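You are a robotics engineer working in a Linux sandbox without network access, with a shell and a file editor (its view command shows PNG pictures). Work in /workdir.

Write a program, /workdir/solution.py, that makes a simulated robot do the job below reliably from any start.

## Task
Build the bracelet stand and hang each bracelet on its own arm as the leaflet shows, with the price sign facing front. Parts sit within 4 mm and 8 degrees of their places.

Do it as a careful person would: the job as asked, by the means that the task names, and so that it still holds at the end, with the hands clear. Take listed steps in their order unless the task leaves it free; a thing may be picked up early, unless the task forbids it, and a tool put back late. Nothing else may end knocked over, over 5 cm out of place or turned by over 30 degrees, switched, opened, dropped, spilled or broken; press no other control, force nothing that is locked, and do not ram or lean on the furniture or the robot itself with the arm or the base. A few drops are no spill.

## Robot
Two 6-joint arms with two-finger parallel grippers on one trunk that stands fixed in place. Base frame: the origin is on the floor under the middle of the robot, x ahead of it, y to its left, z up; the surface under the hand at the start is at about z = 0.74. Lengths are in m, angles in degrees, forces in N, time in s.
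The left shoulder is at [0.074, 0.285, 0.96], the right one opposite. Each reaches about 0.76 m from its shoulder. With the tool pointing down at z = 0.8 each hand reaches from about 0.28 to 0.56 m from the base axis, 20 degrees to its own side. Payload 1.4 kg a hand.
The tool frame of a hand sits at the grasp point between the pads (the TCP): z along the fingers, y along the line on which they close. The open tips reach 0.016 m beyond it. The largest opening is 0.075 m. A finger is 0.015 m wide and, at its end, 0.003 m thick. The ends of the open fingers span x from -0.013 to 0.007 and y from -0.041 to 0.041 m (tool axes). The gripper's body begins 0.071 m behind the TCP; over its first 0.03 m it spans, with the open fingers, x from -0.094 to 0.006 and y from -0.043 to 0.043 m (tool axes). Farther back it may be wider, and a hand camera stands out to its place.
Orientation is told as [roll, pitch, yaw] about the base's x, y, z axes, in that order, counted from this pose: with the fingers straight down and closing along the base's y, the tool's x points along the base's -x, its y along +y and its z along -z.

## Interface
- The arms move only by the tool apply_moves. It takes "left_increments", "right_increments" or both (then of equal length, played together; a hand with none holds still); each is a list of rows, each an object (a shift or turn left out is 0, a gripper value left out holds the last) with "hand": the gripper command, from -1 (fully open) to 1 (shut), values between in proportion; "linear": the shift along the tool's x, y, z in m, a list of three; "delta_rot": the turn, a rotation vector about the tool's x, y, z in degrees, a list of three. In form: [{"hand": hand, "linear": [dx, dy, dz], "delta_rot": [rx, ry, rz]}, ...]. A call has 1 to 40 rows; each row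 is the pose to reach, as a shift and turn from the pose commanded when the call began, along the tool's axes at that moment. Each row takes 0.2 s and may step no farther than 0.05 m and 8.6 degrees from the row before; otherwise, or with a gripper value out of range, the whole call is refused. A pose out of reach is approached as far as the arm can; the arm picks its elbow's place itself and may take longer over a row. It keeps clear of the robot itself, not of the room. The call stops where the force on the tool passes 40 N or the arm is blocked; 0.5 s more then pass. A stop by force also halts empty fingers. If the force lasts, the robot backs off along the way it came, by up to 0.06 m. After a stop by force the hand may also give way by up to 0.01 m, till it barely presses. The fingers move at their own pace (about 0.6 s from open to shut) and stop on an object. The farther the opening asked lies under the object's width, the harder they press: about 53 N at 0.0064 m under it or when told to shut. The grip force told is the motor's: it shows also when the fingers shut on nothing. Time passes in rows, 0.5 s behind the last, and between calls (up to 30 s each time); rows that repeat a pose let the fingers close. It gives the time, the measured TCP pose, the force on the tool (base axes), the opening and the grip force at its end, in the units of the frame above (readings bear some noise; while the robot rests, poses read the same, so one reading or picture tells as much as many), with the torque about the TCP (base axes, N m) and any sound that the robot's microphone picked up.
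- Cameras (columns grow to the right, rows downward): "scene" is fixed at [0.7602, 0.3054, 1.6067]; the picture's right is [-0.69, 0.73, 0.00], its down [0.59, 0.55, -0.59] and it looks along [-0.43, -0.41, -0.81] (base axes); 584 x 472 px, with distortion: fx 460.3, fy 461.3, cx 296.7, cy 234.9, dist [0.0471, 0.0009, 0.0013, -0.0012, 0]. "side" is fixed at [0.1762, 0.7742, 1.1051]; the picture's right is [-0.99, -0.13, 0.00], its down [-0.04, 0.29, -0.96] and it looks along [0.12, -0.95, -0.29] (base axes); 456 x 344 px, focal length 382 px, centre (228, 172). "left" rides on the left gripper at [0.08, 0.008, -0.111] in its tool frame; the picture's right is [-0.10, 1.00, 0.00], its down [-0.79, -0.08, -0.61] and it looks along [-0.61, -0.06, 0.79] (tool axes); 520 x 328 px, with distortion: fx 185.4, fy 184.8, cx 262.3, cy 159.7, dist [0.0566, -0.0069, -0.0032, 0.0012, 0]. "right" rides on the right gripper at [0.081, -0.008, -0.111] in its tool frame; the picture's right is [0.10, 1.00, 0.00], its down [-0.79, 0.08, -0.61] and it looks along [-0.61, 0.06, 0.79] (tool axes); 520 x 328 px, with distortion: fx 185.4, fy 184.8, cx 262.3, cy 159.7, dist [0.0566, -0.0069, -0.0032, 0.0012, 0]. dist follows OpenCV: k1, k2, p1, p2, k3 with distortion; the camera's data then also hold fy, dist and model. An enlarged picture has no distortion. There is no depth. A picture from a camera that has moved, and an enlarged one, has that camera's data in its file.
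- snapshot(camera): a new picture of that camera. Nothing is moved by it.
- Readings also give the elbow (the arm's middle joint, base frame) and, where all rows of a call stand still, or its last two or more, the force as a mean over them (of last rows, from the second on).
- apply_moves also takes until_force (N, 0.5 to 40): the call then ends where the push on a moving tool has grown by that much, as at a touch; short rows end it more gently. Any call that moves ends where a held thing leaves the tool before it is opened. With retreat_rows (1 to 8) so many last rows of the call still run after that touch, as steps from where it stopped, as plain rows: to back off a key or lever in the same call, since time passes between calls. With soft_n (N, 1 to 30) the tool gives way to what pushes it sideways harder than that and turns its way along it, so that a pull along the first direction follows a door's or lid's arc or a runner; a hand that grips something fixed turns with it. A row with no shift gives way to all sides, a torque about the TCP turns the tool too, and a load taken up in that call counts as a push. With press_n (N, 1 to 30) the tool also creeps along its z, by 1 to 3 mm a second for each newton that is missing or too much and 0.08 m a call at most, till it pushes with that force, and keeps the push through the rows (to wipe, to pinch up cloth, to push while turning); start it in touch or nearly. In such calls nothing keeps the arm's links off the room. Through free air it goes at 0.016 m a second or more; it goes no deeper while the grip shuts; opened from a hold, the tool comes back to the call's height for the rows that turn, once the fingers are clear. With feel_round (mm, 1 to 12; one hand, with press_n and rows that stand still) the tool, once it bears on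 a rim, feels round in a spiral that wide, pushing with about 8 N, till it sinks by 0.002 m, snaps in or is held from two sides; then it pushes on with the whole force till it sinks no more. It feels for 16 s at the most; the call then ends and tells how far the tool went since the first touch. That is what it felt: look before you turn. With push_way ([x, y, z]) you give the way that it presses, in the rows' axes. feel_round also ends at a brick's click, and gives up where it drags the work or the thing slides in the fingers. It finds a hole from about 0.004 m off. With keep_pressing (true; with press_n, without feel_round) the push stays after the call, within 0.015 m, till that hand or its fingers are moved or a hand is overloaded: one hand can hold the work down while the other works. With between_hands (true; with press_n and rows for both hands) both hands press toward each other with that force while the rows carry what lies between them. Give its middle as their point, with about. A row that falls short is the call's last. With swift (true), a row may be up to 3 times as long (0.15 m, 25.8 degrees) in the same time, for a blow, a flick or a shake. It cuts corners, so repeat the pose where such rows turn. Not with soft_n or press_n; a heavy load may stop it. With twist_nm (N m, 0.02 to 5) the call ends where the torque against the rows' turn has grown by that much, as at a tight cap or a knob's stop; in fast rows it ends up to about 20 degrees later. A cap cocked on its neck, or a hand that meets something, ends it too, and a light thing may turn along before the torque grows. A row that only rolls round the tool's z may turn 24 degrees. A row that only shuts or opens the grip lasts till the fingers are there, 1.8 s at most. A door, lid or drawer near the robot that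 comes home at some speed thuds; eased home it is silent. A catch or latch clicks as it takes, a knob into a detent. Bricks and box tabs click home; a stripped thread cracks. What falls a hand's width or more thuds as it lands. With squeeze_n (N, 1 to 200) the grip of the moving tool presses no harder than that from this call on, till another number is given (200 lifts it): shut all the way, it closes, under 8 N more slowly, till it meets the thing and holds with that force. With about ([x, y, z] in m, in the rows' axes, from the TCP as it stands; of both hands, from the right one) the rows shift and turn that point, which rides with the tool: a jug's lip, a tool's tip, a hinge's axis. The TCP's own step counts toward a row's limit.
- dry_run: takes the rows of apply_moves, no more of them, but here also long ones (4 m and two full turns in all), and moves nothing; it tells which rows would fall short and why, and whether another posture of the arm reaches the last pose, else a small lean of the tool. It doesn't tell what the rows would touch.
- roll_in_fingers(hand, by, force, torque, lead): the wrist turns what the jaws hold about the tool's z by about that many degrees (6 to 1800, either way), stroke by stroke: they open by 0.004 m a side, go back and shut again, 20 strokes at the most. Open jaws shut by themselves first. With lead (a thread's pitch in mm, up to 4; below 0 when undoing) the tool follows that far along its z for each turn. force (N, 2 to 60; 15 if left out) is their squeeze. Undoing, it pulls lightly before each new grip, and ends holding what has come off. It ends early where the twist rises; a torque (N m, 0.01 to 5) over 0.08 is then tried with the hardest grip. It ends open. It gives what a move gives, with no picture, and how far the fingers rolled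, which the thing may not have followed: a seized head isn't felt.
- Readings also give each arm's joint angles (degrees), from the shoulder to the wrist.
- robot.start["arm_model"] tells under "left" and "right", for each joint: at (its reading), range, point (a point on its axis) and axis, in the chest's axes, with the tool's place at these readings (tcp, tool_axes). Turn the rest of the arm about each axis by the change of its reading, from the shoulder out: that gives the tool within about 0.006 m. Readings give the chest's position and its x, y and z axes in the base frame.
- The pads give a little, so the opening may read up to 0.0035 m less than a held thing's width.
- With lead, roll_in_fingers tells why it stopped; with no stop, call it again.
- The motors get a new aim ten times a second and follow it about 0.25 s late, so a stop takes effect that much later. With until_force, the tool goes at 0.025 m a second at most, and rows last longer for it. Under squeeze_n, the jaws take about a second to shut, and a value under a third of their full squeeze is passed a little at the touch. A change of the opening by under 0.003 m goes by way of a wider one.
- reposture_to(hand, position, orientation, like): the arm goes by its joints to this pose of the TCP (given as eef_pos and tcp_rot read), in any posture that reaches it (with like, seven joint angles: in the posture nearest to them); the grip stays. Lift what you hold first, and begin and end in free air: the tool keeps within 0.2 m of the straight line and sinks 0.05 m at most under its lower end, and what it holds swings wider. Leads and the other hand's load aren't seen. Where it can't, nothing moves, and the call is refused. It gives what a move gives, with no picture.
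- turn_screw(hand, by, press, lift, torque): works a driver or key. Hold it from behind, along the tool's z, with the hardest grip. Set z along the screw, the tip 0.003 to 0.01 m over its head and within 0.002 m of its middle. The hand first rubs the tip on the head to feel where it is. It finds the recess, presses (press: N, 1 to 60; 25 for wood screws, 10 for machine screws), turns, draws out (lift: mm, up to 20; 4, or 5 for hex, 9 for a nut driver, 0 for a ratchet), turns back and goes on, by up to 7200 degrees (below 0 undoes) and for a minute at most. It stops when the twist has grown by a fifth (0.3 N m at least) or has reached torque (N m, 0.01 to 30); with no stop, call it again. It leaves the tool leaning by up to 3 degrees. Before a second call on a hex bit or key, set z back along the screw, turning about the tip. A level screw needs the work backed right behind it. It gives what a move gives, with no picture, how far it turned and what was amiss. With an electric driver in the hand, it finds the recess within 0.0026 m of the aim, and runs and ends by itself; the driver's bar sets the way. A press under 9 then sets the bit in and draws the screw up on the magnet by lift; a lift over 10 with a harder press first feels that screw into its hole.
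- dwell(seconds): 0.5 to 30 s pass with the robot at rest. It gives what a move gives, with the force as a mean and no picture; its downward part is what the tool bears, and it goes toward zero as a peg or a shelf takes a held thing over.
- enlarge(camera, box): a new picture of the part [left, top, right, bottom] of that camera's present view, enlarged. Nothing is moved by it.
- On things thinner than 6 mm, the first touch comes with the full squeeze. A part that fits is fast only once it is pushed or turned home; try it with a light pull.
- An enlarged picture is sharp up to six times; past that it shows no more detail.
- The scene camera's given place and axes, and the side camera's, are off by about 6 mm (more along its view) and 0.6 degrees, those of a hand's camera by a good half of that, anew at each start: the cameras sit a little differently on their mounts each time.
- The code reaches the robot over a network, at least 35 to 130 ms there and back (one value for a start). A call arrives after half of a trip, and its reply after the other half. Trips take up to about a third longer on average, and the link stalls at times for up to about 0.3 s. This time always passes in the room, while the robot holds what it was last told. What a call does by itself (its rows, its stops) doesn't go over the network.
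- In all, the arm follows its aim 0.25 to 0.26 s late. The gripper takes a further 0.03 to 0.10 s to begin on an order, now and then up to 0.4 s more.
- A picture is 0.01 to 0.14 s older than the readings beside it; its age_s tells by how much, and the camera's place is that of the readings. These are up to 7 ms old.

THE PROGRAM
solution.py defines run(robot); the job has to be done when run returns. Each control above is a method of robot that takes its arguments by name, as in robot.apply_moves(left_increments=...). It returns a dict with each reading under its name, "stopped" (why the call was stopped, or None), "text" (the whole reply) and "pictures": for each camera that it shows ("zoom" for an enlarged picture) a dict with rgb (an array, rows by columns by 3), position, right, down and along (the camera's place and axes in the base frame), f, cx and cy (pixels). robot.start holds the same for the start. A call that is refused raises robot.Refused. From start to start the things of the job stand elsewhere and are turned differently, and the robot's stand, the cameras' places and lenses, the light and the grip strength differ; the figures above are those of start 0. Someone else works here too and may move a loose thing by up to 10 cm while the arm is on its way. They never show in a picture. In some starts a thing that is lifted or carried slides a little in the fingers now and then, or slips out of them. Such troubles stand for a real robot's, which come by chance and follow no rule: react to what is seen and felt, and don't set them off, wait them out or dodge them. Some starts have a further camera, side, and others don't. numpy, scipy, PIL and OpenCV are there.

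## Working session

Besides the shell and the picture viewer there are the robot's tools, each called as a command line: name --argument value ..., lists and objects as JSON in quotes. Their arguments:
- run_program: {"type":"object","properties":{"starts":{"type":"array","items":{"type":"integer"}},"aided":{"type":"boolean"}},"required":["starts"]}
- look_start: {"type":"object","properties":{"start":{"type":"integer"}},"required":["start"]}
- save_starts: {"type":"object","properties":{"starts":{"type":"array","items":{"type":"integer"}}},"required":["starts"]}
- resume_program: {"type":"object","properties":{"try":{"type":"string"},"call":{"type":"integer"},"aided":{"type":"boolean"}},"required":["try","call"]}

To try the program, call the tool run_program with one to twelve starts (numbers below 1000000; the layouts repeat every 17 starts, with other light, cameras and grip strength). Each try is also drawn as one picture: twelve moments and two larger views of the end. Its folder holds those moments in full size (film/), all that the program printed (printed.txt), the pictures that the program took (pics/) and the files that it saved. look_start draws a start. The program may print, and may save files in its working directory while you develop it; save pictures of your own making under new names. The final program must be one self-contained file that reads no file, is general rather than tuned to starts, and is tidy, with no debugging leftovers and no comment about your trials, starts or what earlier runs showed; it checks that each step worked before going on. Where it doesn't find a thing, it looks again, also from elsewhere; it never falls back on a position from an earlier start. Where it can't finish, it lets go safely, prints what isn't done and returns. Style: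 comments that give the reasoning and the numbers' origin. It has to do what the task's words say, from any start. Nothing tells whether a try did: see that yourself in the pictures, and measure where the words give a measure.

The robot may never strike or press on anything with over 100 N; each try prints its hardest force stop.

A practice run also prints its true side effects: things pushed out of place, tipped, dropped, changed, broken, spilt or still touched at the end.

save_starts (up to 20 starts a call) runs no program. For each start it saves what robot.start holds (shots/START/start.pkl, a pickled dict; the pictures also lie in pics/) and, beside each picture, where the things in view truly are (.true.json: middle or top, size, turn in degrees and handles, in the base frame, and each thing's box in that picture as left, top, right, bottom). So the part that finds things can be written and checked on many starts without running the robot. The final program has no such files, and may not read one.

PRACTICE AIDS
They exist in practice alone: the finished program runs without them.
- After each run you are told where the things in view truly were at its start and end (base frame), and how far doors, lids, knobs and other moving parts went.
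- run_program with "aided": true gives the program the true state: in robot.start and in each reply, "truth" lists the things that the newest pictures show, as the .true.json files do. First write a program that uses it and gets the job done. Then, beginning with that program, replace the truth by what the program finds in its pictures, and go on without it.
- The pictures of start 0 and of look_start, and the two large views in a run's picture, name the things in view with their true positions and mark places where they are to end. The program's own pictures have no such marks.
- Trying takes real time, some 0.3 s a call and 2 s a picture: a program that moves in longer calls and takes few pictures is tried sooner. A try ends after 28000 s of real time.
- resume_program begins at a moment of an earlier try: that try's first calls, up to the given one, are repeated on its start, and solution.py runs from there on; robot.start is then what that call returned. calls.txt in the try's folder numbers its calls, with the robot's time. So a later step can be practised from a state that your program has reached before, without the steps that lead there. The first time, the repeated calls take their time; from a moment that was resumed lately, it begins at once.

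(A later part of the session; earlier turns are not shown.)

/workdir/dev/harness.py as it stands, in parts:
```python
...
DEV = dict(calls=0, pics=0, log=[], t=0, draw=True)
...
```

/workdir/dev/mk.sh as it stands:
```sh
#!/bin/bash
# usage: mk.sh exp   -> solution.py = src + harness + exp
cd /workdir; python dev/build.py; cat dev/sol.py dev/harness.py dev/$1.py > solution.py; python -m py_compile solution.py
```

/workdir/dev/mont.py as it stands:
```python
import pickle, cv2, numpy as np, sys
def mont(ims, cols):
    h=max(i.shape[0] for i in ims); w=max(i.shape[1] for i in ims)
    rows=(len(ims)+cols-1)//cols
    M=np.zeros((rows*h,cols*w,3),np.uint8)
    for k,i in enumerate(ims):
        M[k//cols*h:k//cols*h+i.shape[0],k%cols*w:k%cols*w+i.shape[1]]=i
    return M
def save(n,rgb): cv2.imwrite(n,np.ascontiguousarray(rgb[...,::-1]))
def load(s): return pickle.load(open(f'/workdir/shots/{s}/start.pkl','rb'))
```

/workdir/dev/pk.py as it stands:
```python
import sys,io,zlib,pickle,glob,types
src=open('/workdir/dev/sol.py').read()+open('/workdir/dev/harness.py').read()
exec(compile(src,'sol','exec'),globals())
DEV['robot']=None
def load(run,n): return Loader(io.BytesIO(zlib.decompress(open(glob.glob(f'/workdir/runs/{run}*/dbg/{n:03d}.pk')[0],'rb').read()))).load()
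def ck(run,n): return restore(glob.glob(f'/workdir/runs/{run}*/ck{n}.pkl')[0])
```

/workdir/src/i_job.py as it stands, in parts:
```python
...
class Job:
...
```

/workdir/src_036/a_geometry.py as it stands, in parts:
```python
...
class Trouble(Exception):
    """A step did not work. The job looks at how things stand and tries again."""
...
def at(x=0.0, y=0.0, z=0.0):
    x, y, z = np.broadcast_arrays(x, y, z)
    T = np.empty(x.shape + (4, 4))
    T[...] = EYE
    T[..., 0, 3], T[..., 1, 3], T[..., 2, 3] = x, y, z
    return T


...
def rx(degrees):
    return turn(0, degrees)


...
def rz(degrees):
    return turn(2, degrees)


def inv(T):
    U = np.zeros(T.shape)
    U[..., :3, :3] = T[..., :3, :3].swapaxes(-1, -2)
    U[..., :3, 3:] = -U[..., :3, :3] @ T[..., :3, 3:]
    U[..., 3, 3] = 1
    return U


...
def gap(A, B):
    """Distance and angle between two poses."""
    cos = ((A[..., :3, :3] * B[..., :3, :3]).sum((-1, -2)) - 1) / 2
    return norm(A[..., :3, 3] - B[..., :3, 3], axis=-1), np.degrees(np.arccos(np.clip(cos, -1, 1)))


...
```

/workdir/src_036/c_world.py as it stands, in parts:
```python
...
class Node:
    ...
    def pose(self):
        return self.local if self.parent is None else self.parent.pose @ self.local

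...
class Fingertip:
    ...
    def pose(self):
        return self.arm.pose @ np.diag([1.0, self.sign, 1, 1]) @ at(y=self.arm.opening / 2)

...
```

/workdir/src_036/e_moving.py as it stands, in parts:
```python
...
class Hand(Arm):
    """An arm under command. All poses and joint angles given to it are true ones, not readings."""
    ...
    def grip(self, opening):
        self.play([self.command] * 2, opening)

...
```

```bash
cd /workdir; cat dev/exp3.py > dev/exp12.py; cat >> dev/exp12.py <<'E'
START=int(os.getcwd().split('start')[-1])
INJ={88:('bar',.3,90),89:('bar',.6,180),90:('bar',.5,-90)}.get(START)
if INJ:
    _steps=Job.steps
    def steps(self):
        S=_steps(self)
        return [(DEV.get('bar',s[0]) if s[0].kind=='bar' else s[0],s[1]) for s in S if s[0].kind=='tall post' or s[0].kind=='bar' and s[1].parent.kind=='tall post']
    Job.steps=steps; Job.make_room=lambda self: None
    _travel=Hand.travel
    def travel(self,pose,*a,**k):
        if self.held and self.held.kind==INJ[0] and not DEV.get('dropped') and k.get('short'):
            DEV['dropped']=True; DEV['bar']=self.held; d=gap(self.pose,pose)[0]
            P=self.held.pose; done=False
            for roll in (INJ[2],INJ[2]*.85,-INJ[2],-INJ[2]*.85,90,-90,75,-75):
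              for z in (0.03,0.06,0.1,0.14):
                for yaw in (0,30,-30,60,-60,90,-90):
                  if not done:
                    try: _travel(self,at(z=z)@P@rz(yaw)@rx(roll)@inv(self.held.local)); done=True
                    except Trouble as e: pass
            print('DROP at',self.held.pose[:3,3]*1e3,self.held.pose[:3,2]); self.grip(.06); self.grip(0); self.grip(0)
            raise Trouble('the held thing left the tool')
        return _travel(self,pose,*a,**k)
    Hand.travel=travel
    DEV['cap']=600
    def verdict(robot): return ''
E
bash dev/mk.sh exp12; export OMP_NUM_THREADS=1 OPENBLAS_NUM_THREADS=1; timeout 500 python dev/fake.py 3 | tail -5
```

```text
3  | undone 0 calls 200 dry 17 t 724 cpu 24
```

run_program --starts '[64,65,66,68,69,70,75,79,94,88,89,90]' --aided true

```text
start 64: the program ran to its end; ended at 1635 s after 649 calls; force stops 0; side effects: none; picture: runs/037_start64/film.png
truly, at the start (base frame, m): stand base middle [0.327, -0.083, 0.753], turned 88.0 degrees; short post middle [0.357, -0.27, 0.785], turned -35.0 degrees; linen bracelet bar middle [0.521, -0.009, 0.756], turned -91.0 degrees; medium post middle [0.517, -0.264, 0.818], turned -99.0 degrees; linen bracelet bar middle [0.422, 0.247, 0.756], turned 77.0 degrees; tall post middle [0.495, -0.403, 0.846], turned -99.0 degrees; linen bracelet bar middle [0.517, 0.2, 0.756], turned -103.0 degrees; red stone bracelet middle [0.284, -0.378, 0.786], turned -84.0 degrees; orange stone bracelet middle [0.295, 0.202, 0.786], turned -93.0 degrees; green stone bracelet middle [0.298, 0.257, 0.786], turned -93.0 degrees; black stone bracelet middle [0.272, -0.269, 0.786], turned -84.0 degrees; blue stone bracelet middle [0.278, -0.324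, 0.786], turned -84.0 degrees; pink stone bracelet middle [0.293, 0.144, 0.786], turned -93.0 degrees; bracelet price sign middle [0.445, -0.283, 0.779], turned -99.0 degrees; ring cone middle [0.193, -0.32, 0.776], turned 113.0 degrees; bracelet holder middle [0.295, 0.2, 0.754], turned -93.0 degrees
truly, at the end (base frame, m): stand base middle [0.327, -0.083, 0.753], turned 88.0 degrees; short post middle [0.372, -0.085, 0.793], turned -2.0 degrees; linen bracelet bar middle [0.372, -0.085, 0.836], turned -92.0 degrees; medium post middle [0.297, -0.082, 0.82], turned -2.0 degrees; linen bracelet bar middle [0.222, -0.079, 0.946], turned -92.0 degrees; tall post middle [0.222, -0.079, 0.848], turned -2.0 degrees; linen bracelet bar middle [0.298, -0.082, 0.891], turned 87.0 degrees; red stone bracelet middle [0.37, -0.136, 0.824], turned -93.0 degrees; orange stone bracelet middle [0.374, -0.032, 0.824], turned -93.0 degrees; green stone bracelet middle [0.295, -0.133, 0.879], turned 88.0 degrees; black stone bracelet middle [0.3, -0.032, 0.879], turned -92.0 degrees; blue stone bracelet middle [0.22, -0.13, 0.934], turned -93.0 degrees; pink stone bracelet middle [0.225, -0.027, 0.934], turned -92.0 degrees; bracelet price sign middle [0.434, -0.132, 0.781], turned 88.0 degrees; ring cone middle [0.437, -0.033, 0.79], turned 18.0 degrees; bracelet holder middle [0.278, -0.325, 0.754], turned -84.0 degrees
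truth: pin 0/0 blu 2/-1 bla 2/0 gre 2/0 ora 1/-1 red 1/-1
short:29 medium:41 tall:37 bar:36 bar:38 bar:33 [c261 p92 the right arm would meet the robot's body] [c273 p95 the right arm would meet the robot's body] cone:37 sign:59 pink:36 blue:28 orange:42 red:25 black:27 green:44 | calls 648 cpu 137 real 1703

start 65: the program ran to its end; ended at 1616 s after 660 calls; force stops 0; side effects: none; picture: runs/037_start65/film.png
truly, at the start (base frame, m): stand base middle [0.428, 0.013, 0.753], turned -91.0 degrees; short post middle [0.289, -0.167, 0.785], turned 82.0 degrees; linen bracelet bar middle [0.479, 0.239, 0.756], turned -76.0 degrees; medium post middle [0.699, -0.146, 0.818], turned -91.0 degrees; linen bracelet bar middle [0.587, 0.237, 0.756], turned 105.0 degrees; tall post middle [0.697, -0.286, 0.846], turned -91.0 degrees; linen bracelet bar middle [0.521, 0.391, 0.756], turned -170.0 degrees; red stone bracelet middle [0.379, -0.33, 0.786], turned -106.0 degrees; orange stone bracelet middle [0.356, 0.222, 0.786], turned -111.0 degrees; green stone bracelet middle [0.375, 0.273, 0.786], turned -111.0 degrees; black stone bracelet middle [0.41, -0.225, 0.786], turned -106.0 degrees; blue stone bracelet middle [0.394, -0.278, 0.786], turned -106.0 degrees; pink stone bracelet middle [0.335, 0.168, 0.786], turned -111.0 degrees; bracelet price sign middle [0.63, -0.175, 0.779], turned -91.0 degrees; ring cone middle [0.464, -0.152, 0.776], turned -134.0 degrees; bracelet holder middle [0.355, 0.221, 0.754], turned -111.0 degrees
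truly, at the end (base frame, m): stand base middle [0.428, 0.013, 0.753], turned -91.0 degrees; short post middle [0.383, 0.014, 0.793], turned 179.0 degrees; linen bracelet bar middle [0.383, 0.014, 0.836], turned 88.0 degrees; medium post middle [0.458, 0.012, 0.82], turned -91.0 degrees; linen bracelet bar middle [0.533, 0.01, 0.946], turned 89.0 degrees; tall post middle [0.533, 0.01, 0.848], turned -91.0 degrees; linen bracelet bar middle [0.458, 0.012, 0.891], turned 89.0 degrees; red stone bracelet middle [0.385, 0.065, 0.824], turned -92.0 degrees; orange stone bracelet middle [0.382, -0.037, 0.824], turned -92.0 degrees; green stone bracelet middle [0.459, 0.064, 0.879], turned -90.0 degrees; black stone bracelet middle [0.457, -0.041, 0.879], turned -91.0 degrees; blue stone bracelet middle [0.534, 0.063, 0.934], turned -90.0 degrees; pink stone bracelet middle [0.532, -0.042, 0.934], turned -91.0 degrees; bracelet price sign middle [0.322, 0.06, 0.781], turned -91.0 degrees; ring cone middle [0.319, -0.04, 0.79], turned -90.0 degrees; bracelet holder middle [0.394, -0.279, 0.754], turned -106.0 degrees
truth: pin 2/0 blu 1/1 bla 2/0 gre 1/1 ora 1/-1 red 2/-1
tall:56 medium:29 short:34 bar:40 [c206 p57 the bar is not in its place] bar:41 bar:49 cone:42 sign:53 pink:29 blue:33 black:29 green:26 orange:27 red:37 | calls 659 cpu 93 real 1680

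start 66: the program ran to its end; ended at 1405 s after 596 calls; force stops 0; side effects: none; picture: runs/037_start66/film.png
truly, at the start (base frame, m): stand base middle [0.333, 0.029, 0.753], turned -87.0 degrees; short post middle [0.295, -0.398, 0.785], turned 15.0 degrees; linen bracelet bar middle [0.381, 0.245, 0.756], turned -70.0 degrees; medium post middle [0.468, -0.158, 0.818], turned -84.0 degrees; linen bracelet bar middle [0.545, 0.038, 0.756], turned 93.0 degrees; tall post middle [0.483, -0.297, 0.846], turned -84.0 degrees; linen bracelet bar middle [0.287, 0.379, 0.756], turned -170.0 degrees; red stone bracelet middle [0.257, -0.273, 0.786], turned -116.0 degrees; orange stone bracelet middle [0.275, 0.236, 0.786], turned -90.0 degrees; green stone bracelet middle [0.275, 0.291, 0.786], turned -90.0 degrees; black stone bracelet middle [0.305, -0.174, 0.786], turned -116.0 degrees; blue stone bracelet middle [0.281, -0.224, 0.786], turned -116.0 degrees; pink stone bracelet middle [0.275, 0.179, 0.786], turned -90.0 degrees; bracelet price sign middle [0.403, -0.195, 0.779], turned -84.0 degrees; ring cone middle [0.559, -0.321, 0.776], turned 145.0 degrees; bracelet holder middle [0.28, -0.225, 0.754], turned -116.0 degrees
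truly, at the end (base frame, m): stand base middle [0.333, 0.029, 0.753], turned -87.0 degrees; short post middle [0.288, 0.026, 0.793], turned -177.0 degrees; linen bracelet bar middle [0.363, 0.031, 0.891], turned -87.0 degrees; medium post middle [0.363, 0.031, 0.82], turned -87.0 degrees; linen bracelet bar middle [0.438, 0.035, 0.946], turned 94.0 degrees; tall post middle [0.438, 0.035, 0.848], turned -86.0 degrees; linen bracelet bar middle [0.288, 0.026, 0.836], turned 93.0 degrees; red stone bracelet middle [0.285, 0.078, 0.824], turned -87.0 degrees; orange stone bracelet middle [0.291, -0.025, 0.824], turned -87.0 degrees; green stone bracelet middle [0.359, 0.082, 0.879], turned -86.0 degrees; black stone bracelet middle [0.366, -0.021, 0.879], turned -87.0 degrees; blue stone bracelet middle [0.434, 0.086, 0.934], turned -86.0 degrees; pink stone bracelet middle [0.442, -0.016, 0.934], turned -86.0 degrees; bracelet price sign middle [0.222, 0.068, 0.781], turned -87.0 degrees; ring cone middle [0.228, -0.032, 0.79], turned 141.0 degrees; bracelet holder middle [0.275, 0.235, 0.754], turned -90.0 degrees
truth: pin 3/1 blu 0/1 bla 1/0 gre 1/1 ora 1/0 red 1/0
tall:36 medium:31 short:32 bar:40 bar:42 bar:39 cone:52 sign:61 pink:27 blue:31 black:33 green:28 orange:27 red:32 | calls 595 cpu 94 real 1445

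start 68: the program ran to its end; ended at 1602 s after 665 calls; force stops 0; side effects: none; picture: runs/037_start68/film.png
truly, at the start (base frame, m): stand base middle [0.278, -0.158, 0.753], turned -104.0 degrees; short post middle [0.593, -0.492, 0.785], turned 150.0 degrees; linen bracelet bar middle [0.361, 0.088, 0.756], turned -60.0 degrees; medium post middle [0.394, -0.343, 0.818], turned -91.0 degrees; linen bracelet bar middle [0.381, 0.259, 0.756], turned -1.0 degrees; tall post middle [0.39, -0.483, 0.846], turned -91.0 degrees; linen bracelet bar middle [0.498, -0.082, 0.756], turned 93.0 degrees; red stone bracelet middle [0.231, -0.444, 0.786], turned -91.0 degrees; orange stone bracelet middle [0.228, 0.093, 0.786], turned -77.0 degrees; green stone bracelet middle [0.215, 0.146, 0.786], turned -77.0 degrees; black stone bracelet middle [0.232, -0.334, 0.786], turned -91.0 degrees; blue stone bracelet middle [0.232, -0.389, 0.786], turned -91.0 degrees; pink stone bracelet middle [0.241, 0.037, 0.786], turned -77.0 degrees; bracelet price sign middle [0.325, -0.372, 0.779], turned -91.0 degrees; ring cone middle [0.336, -0.548, 0.776], turned 177.0 degrees; bracelet holder middle [0.232, -0.39, 0.754], turned -91.0 degrees
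truly, at the end (base frame, m): stand base middle [0.314, -0.154, 0.753], turned -105.0 degrees; short post middle [0.271, -0.142, 0.793], turned -104.0 degrees; linen bracelet bar middle [0.271, -0.142, 0.836], turned -104.0 degrees; medium post middle [0.343, -0.162, 0.82], turned -105.0 degrees; linen bracelet bar middle [0.344, -0.162, 0.891], turned -105.0 degrees; tall post middle [0.416, -0.181, 0.848], turned -105.0 degrees; linen bracelet bar middle [0.416, -0.181, 0.946], turned 75.0 degrees; red stone bracelet middle [0.284, -0.092, 0.824], turned -105.0 degrees; orange stone bracelet middle [0.258, -0.194, 0.824], turned -107.0 degrees; green stone bracelet middle [0.357, -0.112, 0.879], turned -105.0 degrees; black stone bracelet middle [0.33, -0.212, 0.879], turned -105.0 degrees; blue stone bracelet middle [0.429, -0.131, 0.934], turned -105.0 degrees; pink stone bracelet middle [0.402, -0.232, 0.934], turned -105.0 degrees; bracelet price sign middle [0.222, -0.082, 0.781], turned -106.0 degrees; ring cone middle [0.196, -0.179, 0.79], turned 164.0 degrees; bracelet holder middle [0.227, -0.39, 0.754], turned -86.0 degrees
truth: pin 1/0 blu 1/0 bla 1/0 gre 2/0 ora 3/-2 red 1/0
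tall:30 medium:32 short:43 bar:33 bar:40 bar:27 cone:70 sign:53 pink:34 blue:43 black:44 green:37 orange:42 red:40 | calls 664 cpu 116 real 1818

start 69: the program ran to its end; ended at 1556 s after 628 calls; force stops 0; side effects: none; picture: runs/037_start69/film.png
truly, at the start (base frame, m): stand base middle [0.476, 0.041, 0.753], turned 87.0 degrees; short post middle [0.292, -0.088, 0.785], turned 7.0 degrees; linen bracelet bar middle [0.464, 0.258, 0.756], turned -93.0 degrees; medium post middle [0.602, -0.174, 0.818], turned -75.0 degrees; linen bracelet bar middle [0.527, 0.256, 0.756], turned 93.0 degrees; tall post middle [0.638, -0.309, 0.846], turned -75.0 degrees; linen bracelet bar middle [0.606, 0.28, 0.756], turned -75.0 degrees; red stone bracelet middle [0.439, -0.23, 0.786], turned -78.0 degrees; orange stone bracelet middle [0.372, 0.323, 0.786], turned -77.0 degrees; green stone bracelet middle [0.359, 0.377, 0.786], turned -77.0 degrees; black stone bracelet middle [0.417, -0.122, 0.786], turned -78.0 degrees; blue stone bracelet middle [0.428, -0.176, 0.786], turned -78.0 degrees; pink stone bracelet middle [0.385, 0.267, 0.786], turned -77.0 degrees; bracelet price sign middle [0.544, -0.22, 0.779], turned -75.0 degrees; ring cone middle [0.28, -0.269, 0.776], turned 105.0 degrees; bracelet holder middle [0.372, 0.322, 0.754], turned -77.0 degrees
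truly, at the end (base frame, m): stand base middle [0.476, 0.041, 0.753], turned 87.0 degrees; short post middle [0.521, 0.038, 0.793], turned 87.0 degrees; linen bracelet bar middle [0.371, 0.047, 0.946], turned -93.0 degrees; medium post middle [0.446, 0.043, 0.82], turned -4.0 degrees; linen bracelet bar middle [0.446, 0.043, 0.891], turned 85.0 degrees; tall post middle [0.371, 0.047, 0.848], turned -3.0 degrees; linen bracelet bar middle [0.521, 0.038, 0.836], turned -93.0 degrees; red stone bracelet middle [0.518, -0.014, 0.824], turned -86.0 degrees; orange stone bracelet middle [0.523, 0.093, 0.824], turned -86.0 degrees; green stone bracelet middle [0.442, -0.009, 0.879], turned 86.0 degrees; black stone bracelet middle [0.45, 0.096, 0.879], turned -93.0 degrees; blue stone bracelet middle [0.368, -0.005, 0.934], turned -94.0 degrees; pink stone bracelet middle [0.374, 0.099, 0.934], turned -93.0 degrees; bracelet price sign middle [0.581, -0.01, 0.781], turned 87.0 degrees; ring cone middle [0.587, 0.089, 0.79], turned 153.0 degrees; bracelet holder middle [0.372, 0.321, 0.754], turned -78.0 degrees
truth: pin 1/0 blu 2/-1 bla 2/0 gre 2/-1 ora 3/7 red 1/7
short:30 medium:34 tall:35 bar:42 bar:42 bar:33 cone:43 sign:98 pink:32 blue:27 orange:30 red:27 black:28 green:45 | calls 627 cpu 133 real 1636

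start 70: the program ran to its end; ended at 1259 s after 570 calls; force stops 0; side effects: none; picture: runs/037_start70/film.png
truly, at the start (base frame, m): stand base middle [0.311, -0.024, 0.753], turned -90.0 degrees; short post middle [0.347, -0.238, 0.785], turned -173.0 degrees; linen bracelet bar middle [0.398, 0.226, 0.756], turned -86.0 degrees; medium post middle [0.522, -0.231, 0.818], turned -93.0 degrees; linen bracelet bar middle [0.539, 0.028, 0.756], turned 93.0 degrees; tall post middle [0.514, -0.37, 0.846], turned -93.0 degrees; linen bracelet bar middle [0.471, 0.207, 0.756], turned 96.0 degrees; red stone bracelet middle [0.236, -0.369, 0.786], turned -78.0 degrees; orange stone bracelet middle [0.246, 0.222, 0.786], turned -89.0 degrees; green stone bracelet middle [0.245, 0.277, 0.786], turned -89.0 degrees; black stone bracelet middle [0.212, -0.261, 0.786], turned -78.0 degrees; blue stone bracelet middle [0.224, -0.315, 0.786], turned -78.0 degrees; pink stone bracelet middle [0.247, 0.165, 0.786], turned -89.0 degrees; bracelet price sign middle [0.452, -0.257, 0.779], turned -93.0 degrees; ring cone middle [0.596, -0.202, 0.776], turned 135.0 degrees; bracelet holder middle [0.224, -0.316, 0.754], turned -78.0 degrees
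truly, at the end (base frame, m): stand base middle [0.311, -0.024, 0.753], turned -90.0 degrees; short post middle [0.266, -0.024, 0.793], turned -90.0 degrees; linen bracelet bar middle [0.266, -0.024, 0.836], turned -90.0 degrees; medium post middle [0.341, -0.024, 0.82], turned -90.0 degrees; linen bracelet bar middle [0.416, -0.025, 0.946], turned 90.0 degrees; tall post middle [0.416, -0.025, 0.848], turned -90.0 degrees; linen bracelet bar middle [0.341, -0.024, 0.891], turned 90.0 degrees; red stone bracelet middle [0.267, 0.028, 0.824], turned -89.0 degrees; orange stone bracelet middle [0.266, -0.075, 0.824], turned -90.0 degrees; green stone bracelet middle [0.341, 0.028, 0.879], turned -90.0 degrees; black stone bracelet middle [0.341, -0.075, 0.879], turned -91.0 degrees; blue stone bracelet middle [0.416, 0.027, 0.934], turned -89.0 degrees; pink stone bracelet middle [0.416, -0.076, 0.934], turned -90.0 degrees; bracelet price sign middle [0.203, 0.021, 0.781], turned -91.0 degrees; ring cone middle [0.203, -0.079, 0.79], turned -100.0 degrees; bracelet holder middle [0.224, -0.316, 0.754], turned -78.0 degrees
truth: pin 1/0 blu 1/1 bla 1/-1 gre 1/0 ora 1/0 red 2/1
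tall:32 medium:35 short:26 bar:31 bar:29 bar:28 cone:62 sign:46 pink:32 blue:34 black:25 green:35 orange:29 red:31 | calls 569 cpu 82 real 1333

start 75: the program ran to its end; ended at 2405 s after 847 calls; force stops 0; side effects: none; picture: runs/037_start75/film.png
truly, at the start (base frame, m): stand base middle [0.506, -0.15, 0.753], turned -96.0 degrees; short post middle [0.55, -0.567, 0.785], turned 143.0 degrees; linen bracelet bar middle [0.547, 0.079, 0.756], turned -74.0 degrees; medium post middle [0.644, -0.33, 0.818], turned -97.0 degrees; linen bracelet bar middle [0.342, 0.185, 0.756], turned 84.0 degrees; tall post middle [0.627, -0.469, 0.846], turned -97.0 degrees; linen bracelet bar middle [0.686, 0.097, 0.756], turned 71.0 degrees; red stone bracelet middle [0.455, -0.428, 0.786], turned -80.0 degrees; orange stone bracelet middle [0.427, 0.101, 0.786], turned -92.0 degrees; green stone bracelet middle [0.429, 0.156, 0.786], turned -92.0 degrees; black stone bracelet middle [0.436, -0.319, 0.786], turned -80.0 degrees; blue stone bracelet middle [0.445, -0.374, 0.786], turned -80.0 degrees; pink stone bracelet middle [0.425, 0.044, 0.786], turned -92.0 degrees; bracelet price sign middle [0.573, -0.351, 0.779], turned -97.0 degrees; ring cone middle [0.448, -0.498, 0.776], turned -129.0 degrees; bracelet holder middle [0.446, -0.375, 0.754], turned -80.0 degrees
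truly, at the end (base frame, m): stand base middle [0.506, -0.15, 0.753], turned -96.0 degrees; short post middle [0.461, -0.145, 0.793], turned 174.0 degrees; linen bracelet bar middle [0.535, -0.155, 0.891], turned -96.0 degrees; medium post middle [0.535, -0.154, 0.82], turned -96.0 degrees; linen bracelet bar middle [0.461, -0.145, 0.836], turned 84.0 degrees; tall post middle [0.61, -0.161, 0.848], turned -96.0 degrees; linen bracelet bar middle [0.61, -0.161, 0.946], turned 84.0 degrees; red stone bracelet middle [0.455, -0.428, 0.786], turned -80.0 degrees; orange stone bracelet middle [0.427, 0.102, 0.786], turned -92.0 degrees; green stone bracelet middle [0.429, 0.156, 0.786], turned -92.0 degrees; black stone bracelet middle [0.53, -0.206, 0.878], turned -96.0 degrees; blue stone bracelet middle [0.615, -0.111, 0.934], turned -95.0 degrees; pink stone bracelet middle [0.605, -0.211, 0.934], turned -96.0 degrees; bracelet price sign middle [0.403, -0.094, 0.781], turned -96.0 degrees; ring cone middle [0.392, -0.193, 0.79], turned -161.0 degrees; bracelet holder middle [0.446, -0.375, 0.754], turned -80.0 degrees
truth: pin 2/0 blu 2/1 bla 2/0 gre 295/4! ora 303/4! red 337/16!
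tall:64 medium:40 short:34 bar:46 bar:30 bar:38 cone:31 sign:45 pink:30 blue:25 black:25 [c461 p165 the green is not in its place] [c526 p181 the green is not in its place] [c583 p193 the green is not in its place] [c621 p201 the green is not in its place] [c678 p216 the green is not in its place] [c737 p230 the green is not in its place] [c792 p242 the green is not in its place] | calls 846 cpu 229 real 2067

start 79: the program ran to its end; ended at 2385 s after 871 calls; force stops 0; side effects: w stand bracelet green on the floor; picture: runs/037_start79/film.png
truly, at the start (base frame, m): stand base middle [0.467, -0.113, 0.753], turned 82.0 degrees; short post middle [0.477, -0.4, 0.785], turned -10.0 degrees; linen bracelet bar middle [0.339, 0.211, 0.756], turned -89.0 degrees; medium post middle [0.613, -0.311, 0.818], turned -73.0 degrees; linen bracelet bar middle [0.539, 0.147, 0.756], turned -93.0 degrees; tall post middle [0.654, -0.444, 0.846], turned -73.0 degrees; linen bracelet bar middle [0.623, 0.129, 0.756], turned 94.0 degrees; red stone bracelet middle [0.346, -0.413, 0.786], turned -91.0 degrees; orange stone bracelet middle [0.448, 0.187, 0.786], turned -94.0 degrees; green stone bracelet middle [0.452, 0.242, 0.786], turned -94.0 degrees; black stone bracelet middle [0.349, -0.303, 0.786], turned -91.0 degrees; blue stone bracelet middle [0.348, -0.358, 0.786], turned -91.0 degrees; pink stone bracelet middle [0.443, 0.13, 0.786], turned -94.0 degrees; bracelet price sign middle [0.557, -0.359, 0.779], turned -73.0 degrees; ring cone middle [0.443, -0.28, 0.776], turned 98.0 degrees; bracelet holder middle [0.348, -0.359, 0.754], turned -91.0 degrees
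truly, at the end (base frame, m): stand base middle [0.467, -0.113, 0.753], turned 82.0 degrees; short post middle [0.511, -0.119, 0.793], turned -7.0 degrees; linen bracelet bar middle [0.363, -0.098, 0.946], turned -98.0 degrees; medium post middle [0.437, -0.108, 0.82], turned -99.0 degrees; linen bracelet bar middle [0.437, -0.108, 0.891], turned -100.0 degrees; tall post middle [0.363, -0.098, 0.848], turned -98.0 degrees; linen bracelet bar middle [0.511, -0.119, 0.836], turned 84.0 degrees; red stone bracelet middle [0.506, -0.171, 0.824], turned -98.0 degrees; orange stone bracelet middle [0.517, -0.066, 0.824], turned -101.0 degrees; green stone bracelet middle [0.364, 0.686, 0.01], turned -92.0 degrees; black stone bracelet middle [0.446, -0.058, 0.879], turned -100.0 degrees; blue stone bracelet middle [0.355, -0.149, 0.934], turned -98.0 degrees; pink stone bracelet middle [0.37, -0.047, 0.934], turned -98.0 degrees; bracelet price sign middle [0.568, -0.172, 0.781], turned 82.0 degrees; ring cone middle [0.581, -0.073, 0.79], turned 99.0 degrees; bracelet holder middle [0.348, -0.359, 0.754], turned -91.0 degrees
truth: pin 1/0 blu 2/0 bla 1/-2 gre 1215/6! ora 3/-3 red 1/0
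short:38 medium:37 tall:36 bar:33 bar:28 bar:34 cone:47 sign:46 pink:25 blue:27 orange:43 red:30 black:25 [c513 p186 the green is not in its place] orange:24 red:21 [c603 p216 the green is not in its place] [c708 p239 the green is not in its place] [c769 p253 the green is not in its place] | calls 870 cpu 349 real 2285

start 94: the program ran to its end; ended at 1319 s after 561 calls; force stops 0; side effects: none; picture: runs/037_start94/film.png
truly, at the start (base frame, m): stand base middle [0.388, -0.011, 0.753], turned -79.0 degrees; short post middle [0.426, -0.277, 0.785], turned 124.0 degrees; linen bracelet bar middle [0.426, 0.267, 0.756], turned -93.0 degrees; medium post middle [0.604, -0.211, 0.818], turned -108.0 degrees; linen bracelet bar middle [0.497, 0.272, 0.756], turned -101.0 degrees; tall post middle [0.561, -0.345, 0.846], turned -108.0 degrees; linen bracelet bar middle [0.591, 0.128, 0.756], turned 79.0 degrees; red stone bracelet middle [0.307, -0.32, 0.786], turned -69.0 degrees; orange stone bracelet middle [0.331, 0.228, 0.786], turned -96.0 degrees; green stone bracelet middle [0.337, 0.282, 0.786], turned -96.0 degrees; black stone bracelet middle [0.267, -0.217, 0.786], turned -69.0 degrees; blue stone bracelet middle [0.287, -0.268, 0.786], turned -69.0 degrees; pink stone bracelet middle [0.325, 0.17, 0.786], turned -96.0 degrees; bracelet price sign middle [0.531, -0.219, 0.779], turned -108.0 degrees; ring cone middle [0.394, -0.374, 0.776], turned -26.0 degrees; bracelet holder middle [0.331, 0.226, 0.754], turned -96.0 degrees
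truly, at the end (base frame, m): stand base middle [0.388, -0.011, 0.753], turned -79.0 degrees; short post middle [0.344, -0.019, 0.793], turned -169.0 degrees; linen bracelet bar middle [0.344, -0.019, 0.836], turned 101.0 degrees; medium post middle [0.418, -0.005, 0.82], turned -79.0 degrees; linen bracelet bar middle [0.418, -0.005, 0.891], turned 101.0 degrees; tall post middle [0.491, 0.01, 0.848], turned -79.0 degrees; linen bracelet bar middle [0.491, 0.01, 0.946], turned 101.0 degrees; red stone bracelet middle [0.335, 0.031, 0.824], turned -79.0 degrees; orange stone bracelet middle [0.354, -0.07, 0.824], turned -79.0 degrees; green stone bracelet middle [0.408, 0.046, 0.879], turned -78.0 degrees; black stone bracelet middle [0.428, -0.056, 0.879], turned -79.0 degrees; blue stone bracelet middle [0.482, 0.058, 0.934], turned -80.0 degrees; pink stone bracelet middle [0.502, -0.042, 0.934], turned -79.0 degrees; bracelet price sign middle [0.274, 0.013, 0.781], turned -79.0 degrees; ring cone middle [0.293, -0.085, 0.79], turned 111.0 degrees; bracelet holder middle [0.288, -0.27, 0.754], turned -68.0 degrees
truth: pin 2/0 blu 3/-1 bla 2/0 gre 2/1 ora 1/0 red 2/0
tall:37 medium:34 short:36 bar:41 bar:34 bar:37 cone:53 sign:33 pink:27 blue:29 black:26 green:27 orange:30 red:31 | calls 560 cpu 73 real 1294

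start 88: the program ran to its end; ended at 1308 s after 457 calls; force stops 0; side effects: none; picture: runs/037_start88/film.png
truly, at the start (base frame, m): stand base middle [0.349, -0.124, 0.753], turned -96.0 degrees; short post middle [0.666, -0.325, 0.785], turned -137.0 degrees; linen bracelet bar middle [0.399, 0.131, 0.756], turned -90.0 degrees; medium post middle [0.469, -0.301, 0.818], turned -97.0 degrees; linen bracelet bar middle [0.452, 0.212, 0.756], turned 92.0 degrees; tall post middle [0.451, -0.44, 0.846], turned -97.0 degrees; linen bracelet bar middle [0.517, 0.218, 0.756], turned -88.0 degrees; red stone bracelet middle [0.258, -0.402, 0.786], turned -87.0 degrees; orange stone bracelet middle [0.268, 0.095, 0.786], turned -81.0 degrees; green stone bracelet middle [0.259, 0.149, 0.786], turned -81.0 degrees; black stone bracelet middle [0.252, -0.292, 0.786], turned -87.0 degrees; blue stone bracelet middle [0.255, -0.347, 0.786], turned -87.0 degrees; pink stone bracelet middle [0.278, 0.038, 0.786], turned -81.0 degrees; bracelet price sign middle [0.397, -0.322, 0.779], turned -97.0 degrees; ring cone middle [0.595, -0.289, 0.776], turned -143.0 degrees; bracelet holder middle [0.268, 0.094, 0.754], turned -81.0 degrees
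truly, at the end (base frame, m): stand base middle [0.349, -0.124, 0.753], turned -96.0 degrees; short post middle [0.666, -0.325, 0.785], turned -137.0 degrees; linen bracelet bar middle [0.399, 0.131, 0.756], turned -90.0 degrees; medium post middle [0.469, -0.301, 0.818], turned -97.0 degrees; linen bracelet bar middle [0.452, 0.213, 0.756], turned 92.0 degrees; tall post middle [0.453, -0.134, 0.848], turned -96.0 degrees; linen bracelet bar middle [0.453, -0.134, 0.946], turned -96.0 degrees; red stone bracelet middle [0.258, -0.402, 0.786], turned -87.0 degrees; orange stone bracelet middle [0.268, 0.095, 0.786], turned -81.0 degrees; green stone bracelet middle [0.259, 0.149, 0.786], turned -81.0 degrees; black stone bracelet middle [0.252, -0.292, 0.786], turned -87.0 degrees; blue stone bracelet middle [0.255, -0.347, 0.786], turned -87.0 degrees; pink stone bracelet middle [0.278, 0.038, 0.786], turned -81.0 degrees; bracelet price sign middle [0.397, -0.322, 0.779], turned -97.0 degrees; ring cone middle [0.595, -0.289, 0.776], turned -143.0 degrees; bracelet holder middle [0.255, -0.349, 0.754], turned -87.0 degrees

tall:37 [c92 p16 the held thing left the tool] [c184 p37 the bar does not enter its joint] [c267 p59 the bar does not enter its joint] [c294 p63 no place to set the bar down] [c367 p79 the bar does not enter its joint] bar:43 | calls 457 cpu 56 real 1382

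start 89: the program ran to its end; ended at 463 s after 190 calls; force stops 0; side effects: none; picture: runs/037_start89/film.png
truly, at the start (base frame, m): stand base middle [0.373, -0.04, 0.753], turned -98.0 degrees; short post middle [0.592, -0.12, 0.785], turned 94.0 degrees; linen bracelet bar middle [0.423, 0.193, 0.756], turned -88.0 degrees; medium post middle [0.553, -0.27, 0.818], turned -103.0 degrees; linen bracelet bar middle [0.492, 0.222, 0.756], turned -82.0 degrees; tall post middle [0.521, -0.407, 0.846], turned -103.0 degrees; linen bracelet bar middle [0.591, 0.087, 0.756], turned -88.0 degrees; red stone bracelet middle [0.336, -0.367, 0.786], turned -68.0 degrees; orange stone bracelet middle [0.319, 0.223, 0.786], turned -70.0 degrees; green stone bracelet middle [0.3, 0.275, 0.786], turned -70.0 degrees; black stone bracelet middle [0.294, -0.265, 0.786], turned -68.0 degrees; blue stone bracelet middle [0.315, -0.316, 0.786], turned -68.0 degrees; pink stone bracelet middle [0.338, 0.169, 0.786], turned -70.0 degrees; bracelet price sign middle [0.48, -0.284, 0.779], turned -103.0 degrees; ring cone middle [0.64, -0.279, 0.776], turned 77.0 degrees; bracelet holder middle [0.319, 0.222, 0.754], turned -70.0 degrees
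truly, at the end (base frame, m): stand base middle [0.373, -0.04, 0.753], turned -98.0 degrees; short post middle [0.592, -0.12, 0.785], turned 94.0 degrees; linen bracelet bar middle [0.423, 0.193, 0.756], turned -88.0 degrees; medium post middle [0.553, -0.27, 0.818], turned -103.0 degrees; linen bracelet bar middle [0.491, 0.222, 0.756], turned -89.0 degrees; tall post middle [0.477, -0.055, 0.848], turned -98.0 degrees; linen bracelet bar middle [0.477, -0.055, 0.946], turned -97.0 degrees; red stone bracelet middle [0.336, -0.367, 0.786], turned -68.0 degrees; orange stone bracelet middle [0.319, 0.223, 0.786], turned -70.0 degrees; green stone bracelet middle [0.3, 0.275, 0.786], turned -70.0 degrees; black stone bracelet middle [0.294, -0.265, 0.786], turned -68.0 degrees; blue stone bracelet middle [0.315, -0.316, 0.786], turned -68.0 degrees; pink stone bracelet middle [0.338, 0.169, 0.786], turned -70.0 degrees; bracelet price sign middle [0.48, -0.284, 0.779], turned -103.0 degrees; ring cone middle [0.64, -0.279, 0.776], turned 77.0 degrees; bracelet holder middle [0.316, -0.317, 0.754], turned -68.0 degrees

tall:35 [c88 p16 the held thing left the tool] bar:42 | calls 190 cpu 26 real 434

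start 90: the program ran to its end; ended at 669 s after 253 calls; force stops 0; side effects: none; picture: runs/037_start90/film.png
truly, at the start (base frame, m): stand base middle [0.476, -0.159, 0.753], turned -83.0 degrees; short post middle [0.46, -0.317, 0.785], turned -179.0 degrees; linen bracelet bar middle [0.45, 0.086, 0.756], turned -97.0 degrees; medium post middle [0.59, -0.361, 0.818], turned -86.0 degrees; linen bracelet bar middle [0.534, 0.106, 0.756], turned -88.0 degrees; tall post middle [0.601, -0.501, 0.846], turned -86.0 degrees; linen bracelet bar middle [0.617, 0.105, 0.756], turned -89.0 degrees; red stone bracelet middle [0.353, -0.43, 0.786], turned -108.0 degrees; orange stone bracelet middle [0.336, 0.08, 0.786], turned -70.0 degrees; green stone bracelet middle [0.317, 0.132, 0.786], turned -70.0 degrees; black stone bracelet middle [0.386, -0.326, 0.786], turned -108.0 degrees; blue stone bracelet middle [0.37, -0.378, 0.786], turned -108.0 degrees; pink stone bracelet middle [0.356, 0.026, 0.786], turned -70.0 degrees; bracelet price sign middle [0.525, -0.396, 0.779], turned -86.0 degrees; ring cone middle [0.635, -0.418, 0.776], turned 85.0 degrees; bracelet holder middle [0.336, 0.079, 0.754], turned -70.0 degrees
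truly, at the end (base frame, m): stand base middle [0.494, -0.152, 0.753], turned -83.0 degrees; short post middle [0.46, -0.317, 0.785], turned -179.0 degrees; linen bracelet bar middle [0.45, 0.086, 0.756], turned -97.0 degrees; medium post middle [0.59, -0.361, 0.818], turned -86.0 degrees; linen bracelet bar middle [0.515, 0.108, 0.756], turned -118.0 degrees; tall post middle [0.598, -0.139, 0.848], turned -83.0 degrees; linen bracelet bar middle [0.598, -0.139, 0.946], turned 97.0 degrees; red stone bracelet middle [0.353, -0.43, 0.786], turned -108.0 degrees; orange stone bracelet middle [0.336, 0.08, 0.786], turned -70.0 degrees; green stone bracelet middle [0.317, 0.132, 0.786], turned -70.0 degrees; black stone bracelet middle [0.386, -0.326, 0.786], turned -108.0 degrees; blue stone bracelet middle [0.37, -0.378, 0.786], turned -108.0 degrees; pink stone bracelet middle [0.356, 0.026, 0.786], turned -70.0 degrees; bracelet price sign middle [0.525, -0.396, 0.779], turned -86.0 degrees; ring cone middle [0.635, -0.418, 0.776], turned 85.0 degrees; bracelet holder middle [0.369, -0.379, 0.754], turned -108.0 degrees

tall:71 [c140 p31 the held thing left the tool] [c142 p31 the right arm would meet the robot's body] bar:53 | calls 253 cpu 29 real 638
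```

```bash
cd /workdir; awk '/DONE black/{f=1} f' runs/037_start75/log.txt | cut -c1-170 | head -90
```

```text
DONE black 25 [-0.5 -0.8 -0.1  0.9  8.5  0.3]
checkpoint 453 t 1048.5
pick c453 t1048 cpu57 right cost 2.2 at [-7.5  0.  41.6] green
  p161 c455 right f191 green False 0.00/0.00/0 moved 0.0/0.0 
  p162 c456 right f432 green False 0.00/0.00/0 moved 0.0/0.0 
  p163 c457 scene f2862 green False 0.00/0.00/0 moved 0.0/0.0 
go_and_see c457 t1060 cpu58 left green
  p164 c459 left f191  +0/1
  p165 c460 left f495 green False 0.00/0.00/0 moved 0.0/0.0 
Trying again: the green is not in its place
RECOVER 461 the green is not in its place
checkpoint 461 t 1076.0
  >> 480 dry_run ['every row is in reach']
  >> 483 dry_run ['every row is in reach']
  >> 488 dry_run ['every row is in reach']
   seek green 0.48 [436.6  77.6 786.7] True
   seek orange 0.08 [496.  120.  745.8] False
go_and_see c491 t1156 cpu63 right pink
  p166 c493 right f191  +6/6
   seek pink 0.90 [ 609.3 -208.6  933.4] True
go_and_see c493 t1168 cpu64 right blue
  p167 c495 right f191  +3/5
   seek blue 0.94 [ 619.1 -107.4  933.6] True
go_and_see c495 t1178 cpu67 right black
  p168 c497 right f191  +6/6
   seek black 0.97 [ 533.8 -203.1  877.1] True
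go_and_see c498 t1196 cpu69 left green
  p169 c500 left f191  +0/1
   seek green 0.38 [436.6  77.6 786.7] True
go_and_see c500 t1203 cpu71 left green
  p170 c502 left f191  +0/1
   seek green 0.43 [436.6  77.6 786.7] True
go_and_see c502 t1209 cpu72 left green
  p171 c504 left f191  +1/1
   seek green 0.38 [436.6  77.6 786.7] True
go_and_see c504 t1216 cpu74 left green
  p172 c506 left f191  +0/1
   seek green 0.35 [436.6  77.6 786.7] True
go_and_see c506 t1222 cpu76 left orange
  p173 c508 left f191  +0/1
   seek orange 0.58 [748.5  58.3 785.4] False
go_and_see c508 t1229 cpu79 left orange
  p174 c510 left f191  
   seek orange 0.57 [748.5  58.5 785.5] False
go_and_see c511 t1248 cpu82 right orange
  p175 c513 right f191  +6/6
   seek orange 0.51 [748.4  58.6 785.5] False
go_and_see c514 t1265 cpu85 left orange
  p176 c516 left f191  
   seek orange 0.49 [748.3  58.6 785.5] False
checkpoint 516 t 1273.5
pick c516 t1274 cpu89 right cost 2.5 at [-13.3   8.7  38.6] green
  p177 c519 right f191 green True 0.70/0.60/30 moved 1.0/0.1 
  p178 c521 right f344 green False 0.00/0.00/0 moved 0.0/0.0 
  p179 c522 scene f2862 green False 0.00/0.00/0 moved 0.0/0.0 
go_and_see c522 t1296 cpu89 left green
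  p180 c524 left f191  +0/1
  p181 c525 left f566 green False 0.00/0.00/0 moved 0.0/0.0 
Trying again: the green is not in its place
RECOVER 526 the green is not in its place
checkpoint 526 t 1311.0
  >> 547 dry_run ['every row is in reach']
  >> 550 dry_run ['every row is in reach']
   seek green 0.41 [436.6  77.6 786.7] True
   seek orange 0.57 [748.3  58.7 785.5] True
go_and_see c553 t1388 cpu94 right pink
  p182 c556 right f191  +6/6
   seek pink 0.90 [ 609.8 -208.7  933.6] True
go_and_see c556 t1401 cpu96 right blue
  p183 c558 right f191  +5/5
   seek blue 0.96 [ 619.6 -107.7  933.8] True
go_and_see c558 t1408 cpu98 right black
  p184 c560 right f191  +6/6
   seek black 0.95 [ 534.1 -203.9  877. ] True
go_and_see c561 t1426 cpu101 left green
  p185 c563 left f191  
   seek green 0.49 [430.4  88.5 786. ] False
go_and_see c563 t1433 cpu103 left green
  p186 c565 left f191  
   seek green 0.53 [427.3  85.5 786.3] False
go_and_see c565 t1443 cpu105 left green
  p187 c567 left f191  
   seek green 0.50 [428.4  83.4 786. ] False
go_and_see c567 t1451 cpu107 left green
  p188 c569 left f191  
   seek green 0.46 [428.4  83.4 786. ] False
checkpoint 569 t 1457.6
pick c569 t1458 cpu110 right cost 3.4 at [-15.9  10.   36.9] green
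  p189 c573 right f191 green False 0.00/0.00/0 moved 0.0/0.0 
  p190 c574 right f372 green False 0.00/0.00/0 moved 0.0/0.0 
```

```bash
cd /workdir; awk '/DONE black/{f=1} f' runs/037_start79/log.txt | cut -c1-170 | head -70
```

```text
DONE black 25 [ -0.1  -0.9   0.1  -2.2 -10.1  -0.2]
checkpoint 485 t 1112.7
pick c485 t1113 cpu115 left cost 0.0 at [ 1.5  0.  42.1] green
  p179 c488 left f191 green True 0.94/0.85/62 moved 2.2/0.2 
  p180 c490 left f325 green True 0.99/0.91/81 moved 1.1/0.2 
  slide c491 miss [-1.6 -1.1 -1.4] 0.1 deg Fz -0 w 25.5 
  p181 c492 left f311 green True 1.00/1.00/66 moved 0.9/0.2 
  slide c493 miss [ 0.6 -0.  -0.3] 0.1 deg Fz 0 w 25.5 
  slide c495 miss [-1.1  0.1  0. ] 0.3 deg Fz -0 w 10.3 kg 0.38
go_and_see c495 t1154 cpu115 right green
  p182 c498 right f191  +1/1
  p183 c499 right f314 green True 0.99/0.98/275 moved 0.4/0.2 
  >> 500 dry_run ['every row is in reach']
  >> 502 dry_run ['every row is in reach']
take_over c503 t1181 cpu125 right cost 3.1 at [-12.5   0.   40.2] green
go_and_see c504 t1196 cpu125 right green
  p184 c507 right f191  +1/1
  p185 c508 right f377 green True 0.98/0.95/282 moved 0.5/0.4 
  p186 c512 right f191 green None 1.00/1.00/13 moved 1.5/0.2 
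Trying again: the green is not in its place
RECOVER 513 the green is not in its place
checkpoint 513 t 1234.2
  >> 521 dry_run ['every row is in reach']
  >> 524 dry_run ['every row is in reach']
  >> 529 dry_run ['every row is in reach']
  >> 532 dry_run ['every row is in reach']
   seek green 0.00 [ 203.9  506.2 1008.2] True
   seek cone 0.38 [590.2 -54.9 752. ] True
go_and_see c533 t1288 cpu128 right pink
  p187 c535 right f191  +5/5
   seek pink 0.92 [377.7 -36.7 933.4] True
go_and_see c535 t1298 cpu130 right blue
  p188 c537 right f191  +4/4
   seek blue 0.96 [ 367.1 -139.6  933.7] True
go_and_see c537 t1308 cpu132 right black
  >> 538 dry_run ['every row is in reach']
  p189 c540 right f191  +6/6
   seek black 0.75 [453.3 -42.  875.9] True
go_and_see c540 t1317 cpu134 right green
  p190 c542 right f191  
   seek green 0.94 [ 204.4  505.5 1011.6] True
go_and_see c542 t1325 cpu136 right orange
  p191 c544 right f191  +4/6
   seek orange 0.87 [526.7 -51.1 822.8] True
go_and_see c544 t1333 cpu138 right red
  p192 c546 right f191  +6/6
   seek red 0.73 [ 517.3 -151.1  822.6] True
go_and_see c546 t1342 cpu141 right cone
  p193 c548 right f191  +5/5
   seek cone 0.86 [590.1 -54.5 752.5] True
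checkpoint 548 t 1350.0
set_down c548 t1350 cpu142 left
  p194 c550 left f191  +1/1
  slide c551 miss [ 1.1 -0.4 -0.6] 0.3 deg Fz 0 w 10.3 kg 0.44
  >> 552 apply_moves ['heard: thud']
  TRUTH 553 green stone bracelet [ 0.  0.  0. 21.]
  slide c553 miss [1.  0.1 1.4] 0.5 deg Fz 0 w 25.3 
pick c553 t1366 cpu147 right cost 24.7 at [ 24.1 -12.5  26.8] orange
  p195 c556 right f191 orange True 1.00/1.00/48 moved 2.0/0.2 +3/6
  p196 c558 right f310 orange False 0.00/0.00/0 moved 0.0/0.0 +0/6
  p197 c559 scene f2384 orange True 0.99/0.97/167 moved 0.3/0.4 +5/6
  slide c560 miss [1.7 2.6 4.3] 1.2 deg Fz 0 w 24.5 
  p198 c561 right f292 orange True 0.90/0.70/49 moved 3.0/0.4 +4/6
  TRUTH 562 orange stone bracelet [-2. -2.  1.  0.]
  slide c562 miss [2.2 0.2 1.5] 0.6 deg Fz 0 w 24.5 
  slide c564 miss [ 1.2 -0.1 -4.8] 0.2 deg Fz -1 w 10.2 kg 0.51
  p199 c565 scene f2382 orange True 0.99/0.97/144 moved 4.5/1.5 +6/6
hang c565 t1399 cpu149 right cost 4.7 at [ 28.7 -13.8  25.1] orange
   twist -4 lean -12
  slide c566 miss [-2.6  0.4 -1.1] 0.6 deg Fz -0 w 10.2 kg 0.50
```

```bash
cd /workdir; grep -n "seek" runs/037_start75/log.txt | head -22; python - <<'E'
import sys; sys.path.insert(0,'dev')
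from pk import *
import glob
for n in sorted(int(f.split('ck')[-1][:-4]) for f in glob.glob('runs/037_start75/ck*.pkl'))[:14]:
    job,*m=ck('037_start75',n)
    print(n,[ (k,(job.things[k].pose[:3,3]*1e3).round().tolist()) for k in ('green','orange','pink','base')])
E
```

```text
3:   seek base 0.99 [ 508.6 -148.9  740. ] False
4:   seek rack 0.91 [ 641.2 -402.4  739.9] False
5:   seek tall post 0.93 [ 634.2 -470.2  745.9] False
6:   seek medium post 0.95 [ 648.8 -329.3  745.9] False
7:   seek leaflet 0.77 [770.1 133.7 740.1] False
8:   seek carton 0.52 [418.2 172.7 740. ] False
9:   seek bar 0.96 [342.5 182.9 756.5] False
10:   seek bar 0.93 [548.5  78.7 756.5] False
11:   seek bar 0.94 [687.2  96.6 756.5] False
12:   seek pink 0.87 [425.4  42.8 786.6] False
13:   seek blue 0.92 [ 447.6 -374.3  786.1] False
14:   seek black 0.93 [ 437.  -320.5  785.9] False
15:   seek green 0.61 [437.1  76.2 786.7] False
16:   seek orange 0.00 [    0.     0. 10000.] False
17:   seek red 0.91 [ 457.6 -428.2  786.1] False
18:   seek sign 0.93 [ 575.5 -353.4  753.7] False
19:   seek short post 0.96 [ 552.5 -567.3  740. ] False
20:   seek cone 0.94 [ 450.4 -497.9  740. ] False
23:   seek green 0.49 [436.7  77.6 786.7] False
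26:   seek green 0.34 [436.6  77.6 786.7] False
29:   seek green 0.36 [436.6  77.6 786.7] False
32:   seek green 0.27 [436.6  77.6 786.7] False
45 [('green', [437.0, 78.0, 787.0]), ('orange', [0.0, 0.0, 10000.0]), ('pink', [426.0, 43.0, 786.0]), ('base', [507.0, -151.0, 740.0])]
109 [('green', [437.0, 78.0, 787.0]), ('orange', [0.0, 0.0, 10000.0]), ('pink', [427.0, 43.0, 786.0]), ('base', [509.0, -150.0, 739.0])]
149 [('green', [437.0, 78.0, 787.0]), ('orange', [0.0, 0.0, 10000.0]), ('pink', [428.0, 44.0, 786.0]), ('base', [510.0, -149.0, 739.0])]
183 [('green', [437.0, 78.0, 787.0]), ('orange', [0.0, 0.0, 10000.0]), ('pink', [427.0, 44.0, 786.0]), ('base', [510.0, -149.0, 740.0])]
229 [('green', [437.0, 78.0, 787.0]), ('orange', [0.0, 0.0, 10000.0]), ('pink', [427.0, 44.0, 786.0]), ('base', [511.0, -148.0, 739.0])]
259 [('green', [437.0, 78.0, 787.0]), ('orange', [0.0, 0.0, 10000.0]), ('pink', [427.0, 44.0, 786.0]), ('base', [510.0, -147.0, 739.0])]
297 [('green', [437.0, 78.0, 787.0]), ('orange', [0.0, 0.0, 10000.0]), ('pink', [426.0, 45.0, 786.0]), ('base', [509.0, -147.0, 739.0])]
328 [('green', [437.0, 78.0, 787.0]), ('orange', [0.0, 0.0, 10000.0]), ('pink', [426.0, 45.0, 786.0]), ('base', [509.0, -148.0, 739.0])]
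373 [('green', [437.0, 78.0, 787.0]), ('orange', [0.0, 0.0, 10000.0]), ('pink', [426.0, 45.0, 786.0]), ('base', [509.0, -147.0, 740.0])]
403 [('green', [437.0, 78.0, 787.0]), ('orange', [0.0, 0.0, 10000.0]), ('pink', [610.0, -209.0, 934.0]), ('base', [509.0, -148.0, 739.0])]
428 [('green', [437.0, 78.0, 787.0]), ('orange', [0.0, 0.0, 10000.0]), ('pink', [610.0, -209.0, 933.0]), ('base', [509.0, -148.0, 739.0])]
453 [('green', [437.0, 78.0, 787.0]), ('orange', [0.0, 0.0, 10000.0]), ('pink', [610.0, -208.0, 933.0]), ('base', [509.0, -147.0, 739.0])]
461 [('green', [437.0, 78.0, 787.0]), ('orange', [0.0, 0.0, 10000.0]), ('pink', [610.0, -208.0, 933.0]), ('base', [509.0, -147.0, 739.0])]
516 [('green', [437.0, 78.0, 787.0]), ('orange', [748.0, 59.0, 785.0]), ('pink', [609.0, -209.0, 933.0]), ('base', [509.0, -148.0, 739.0])]
```

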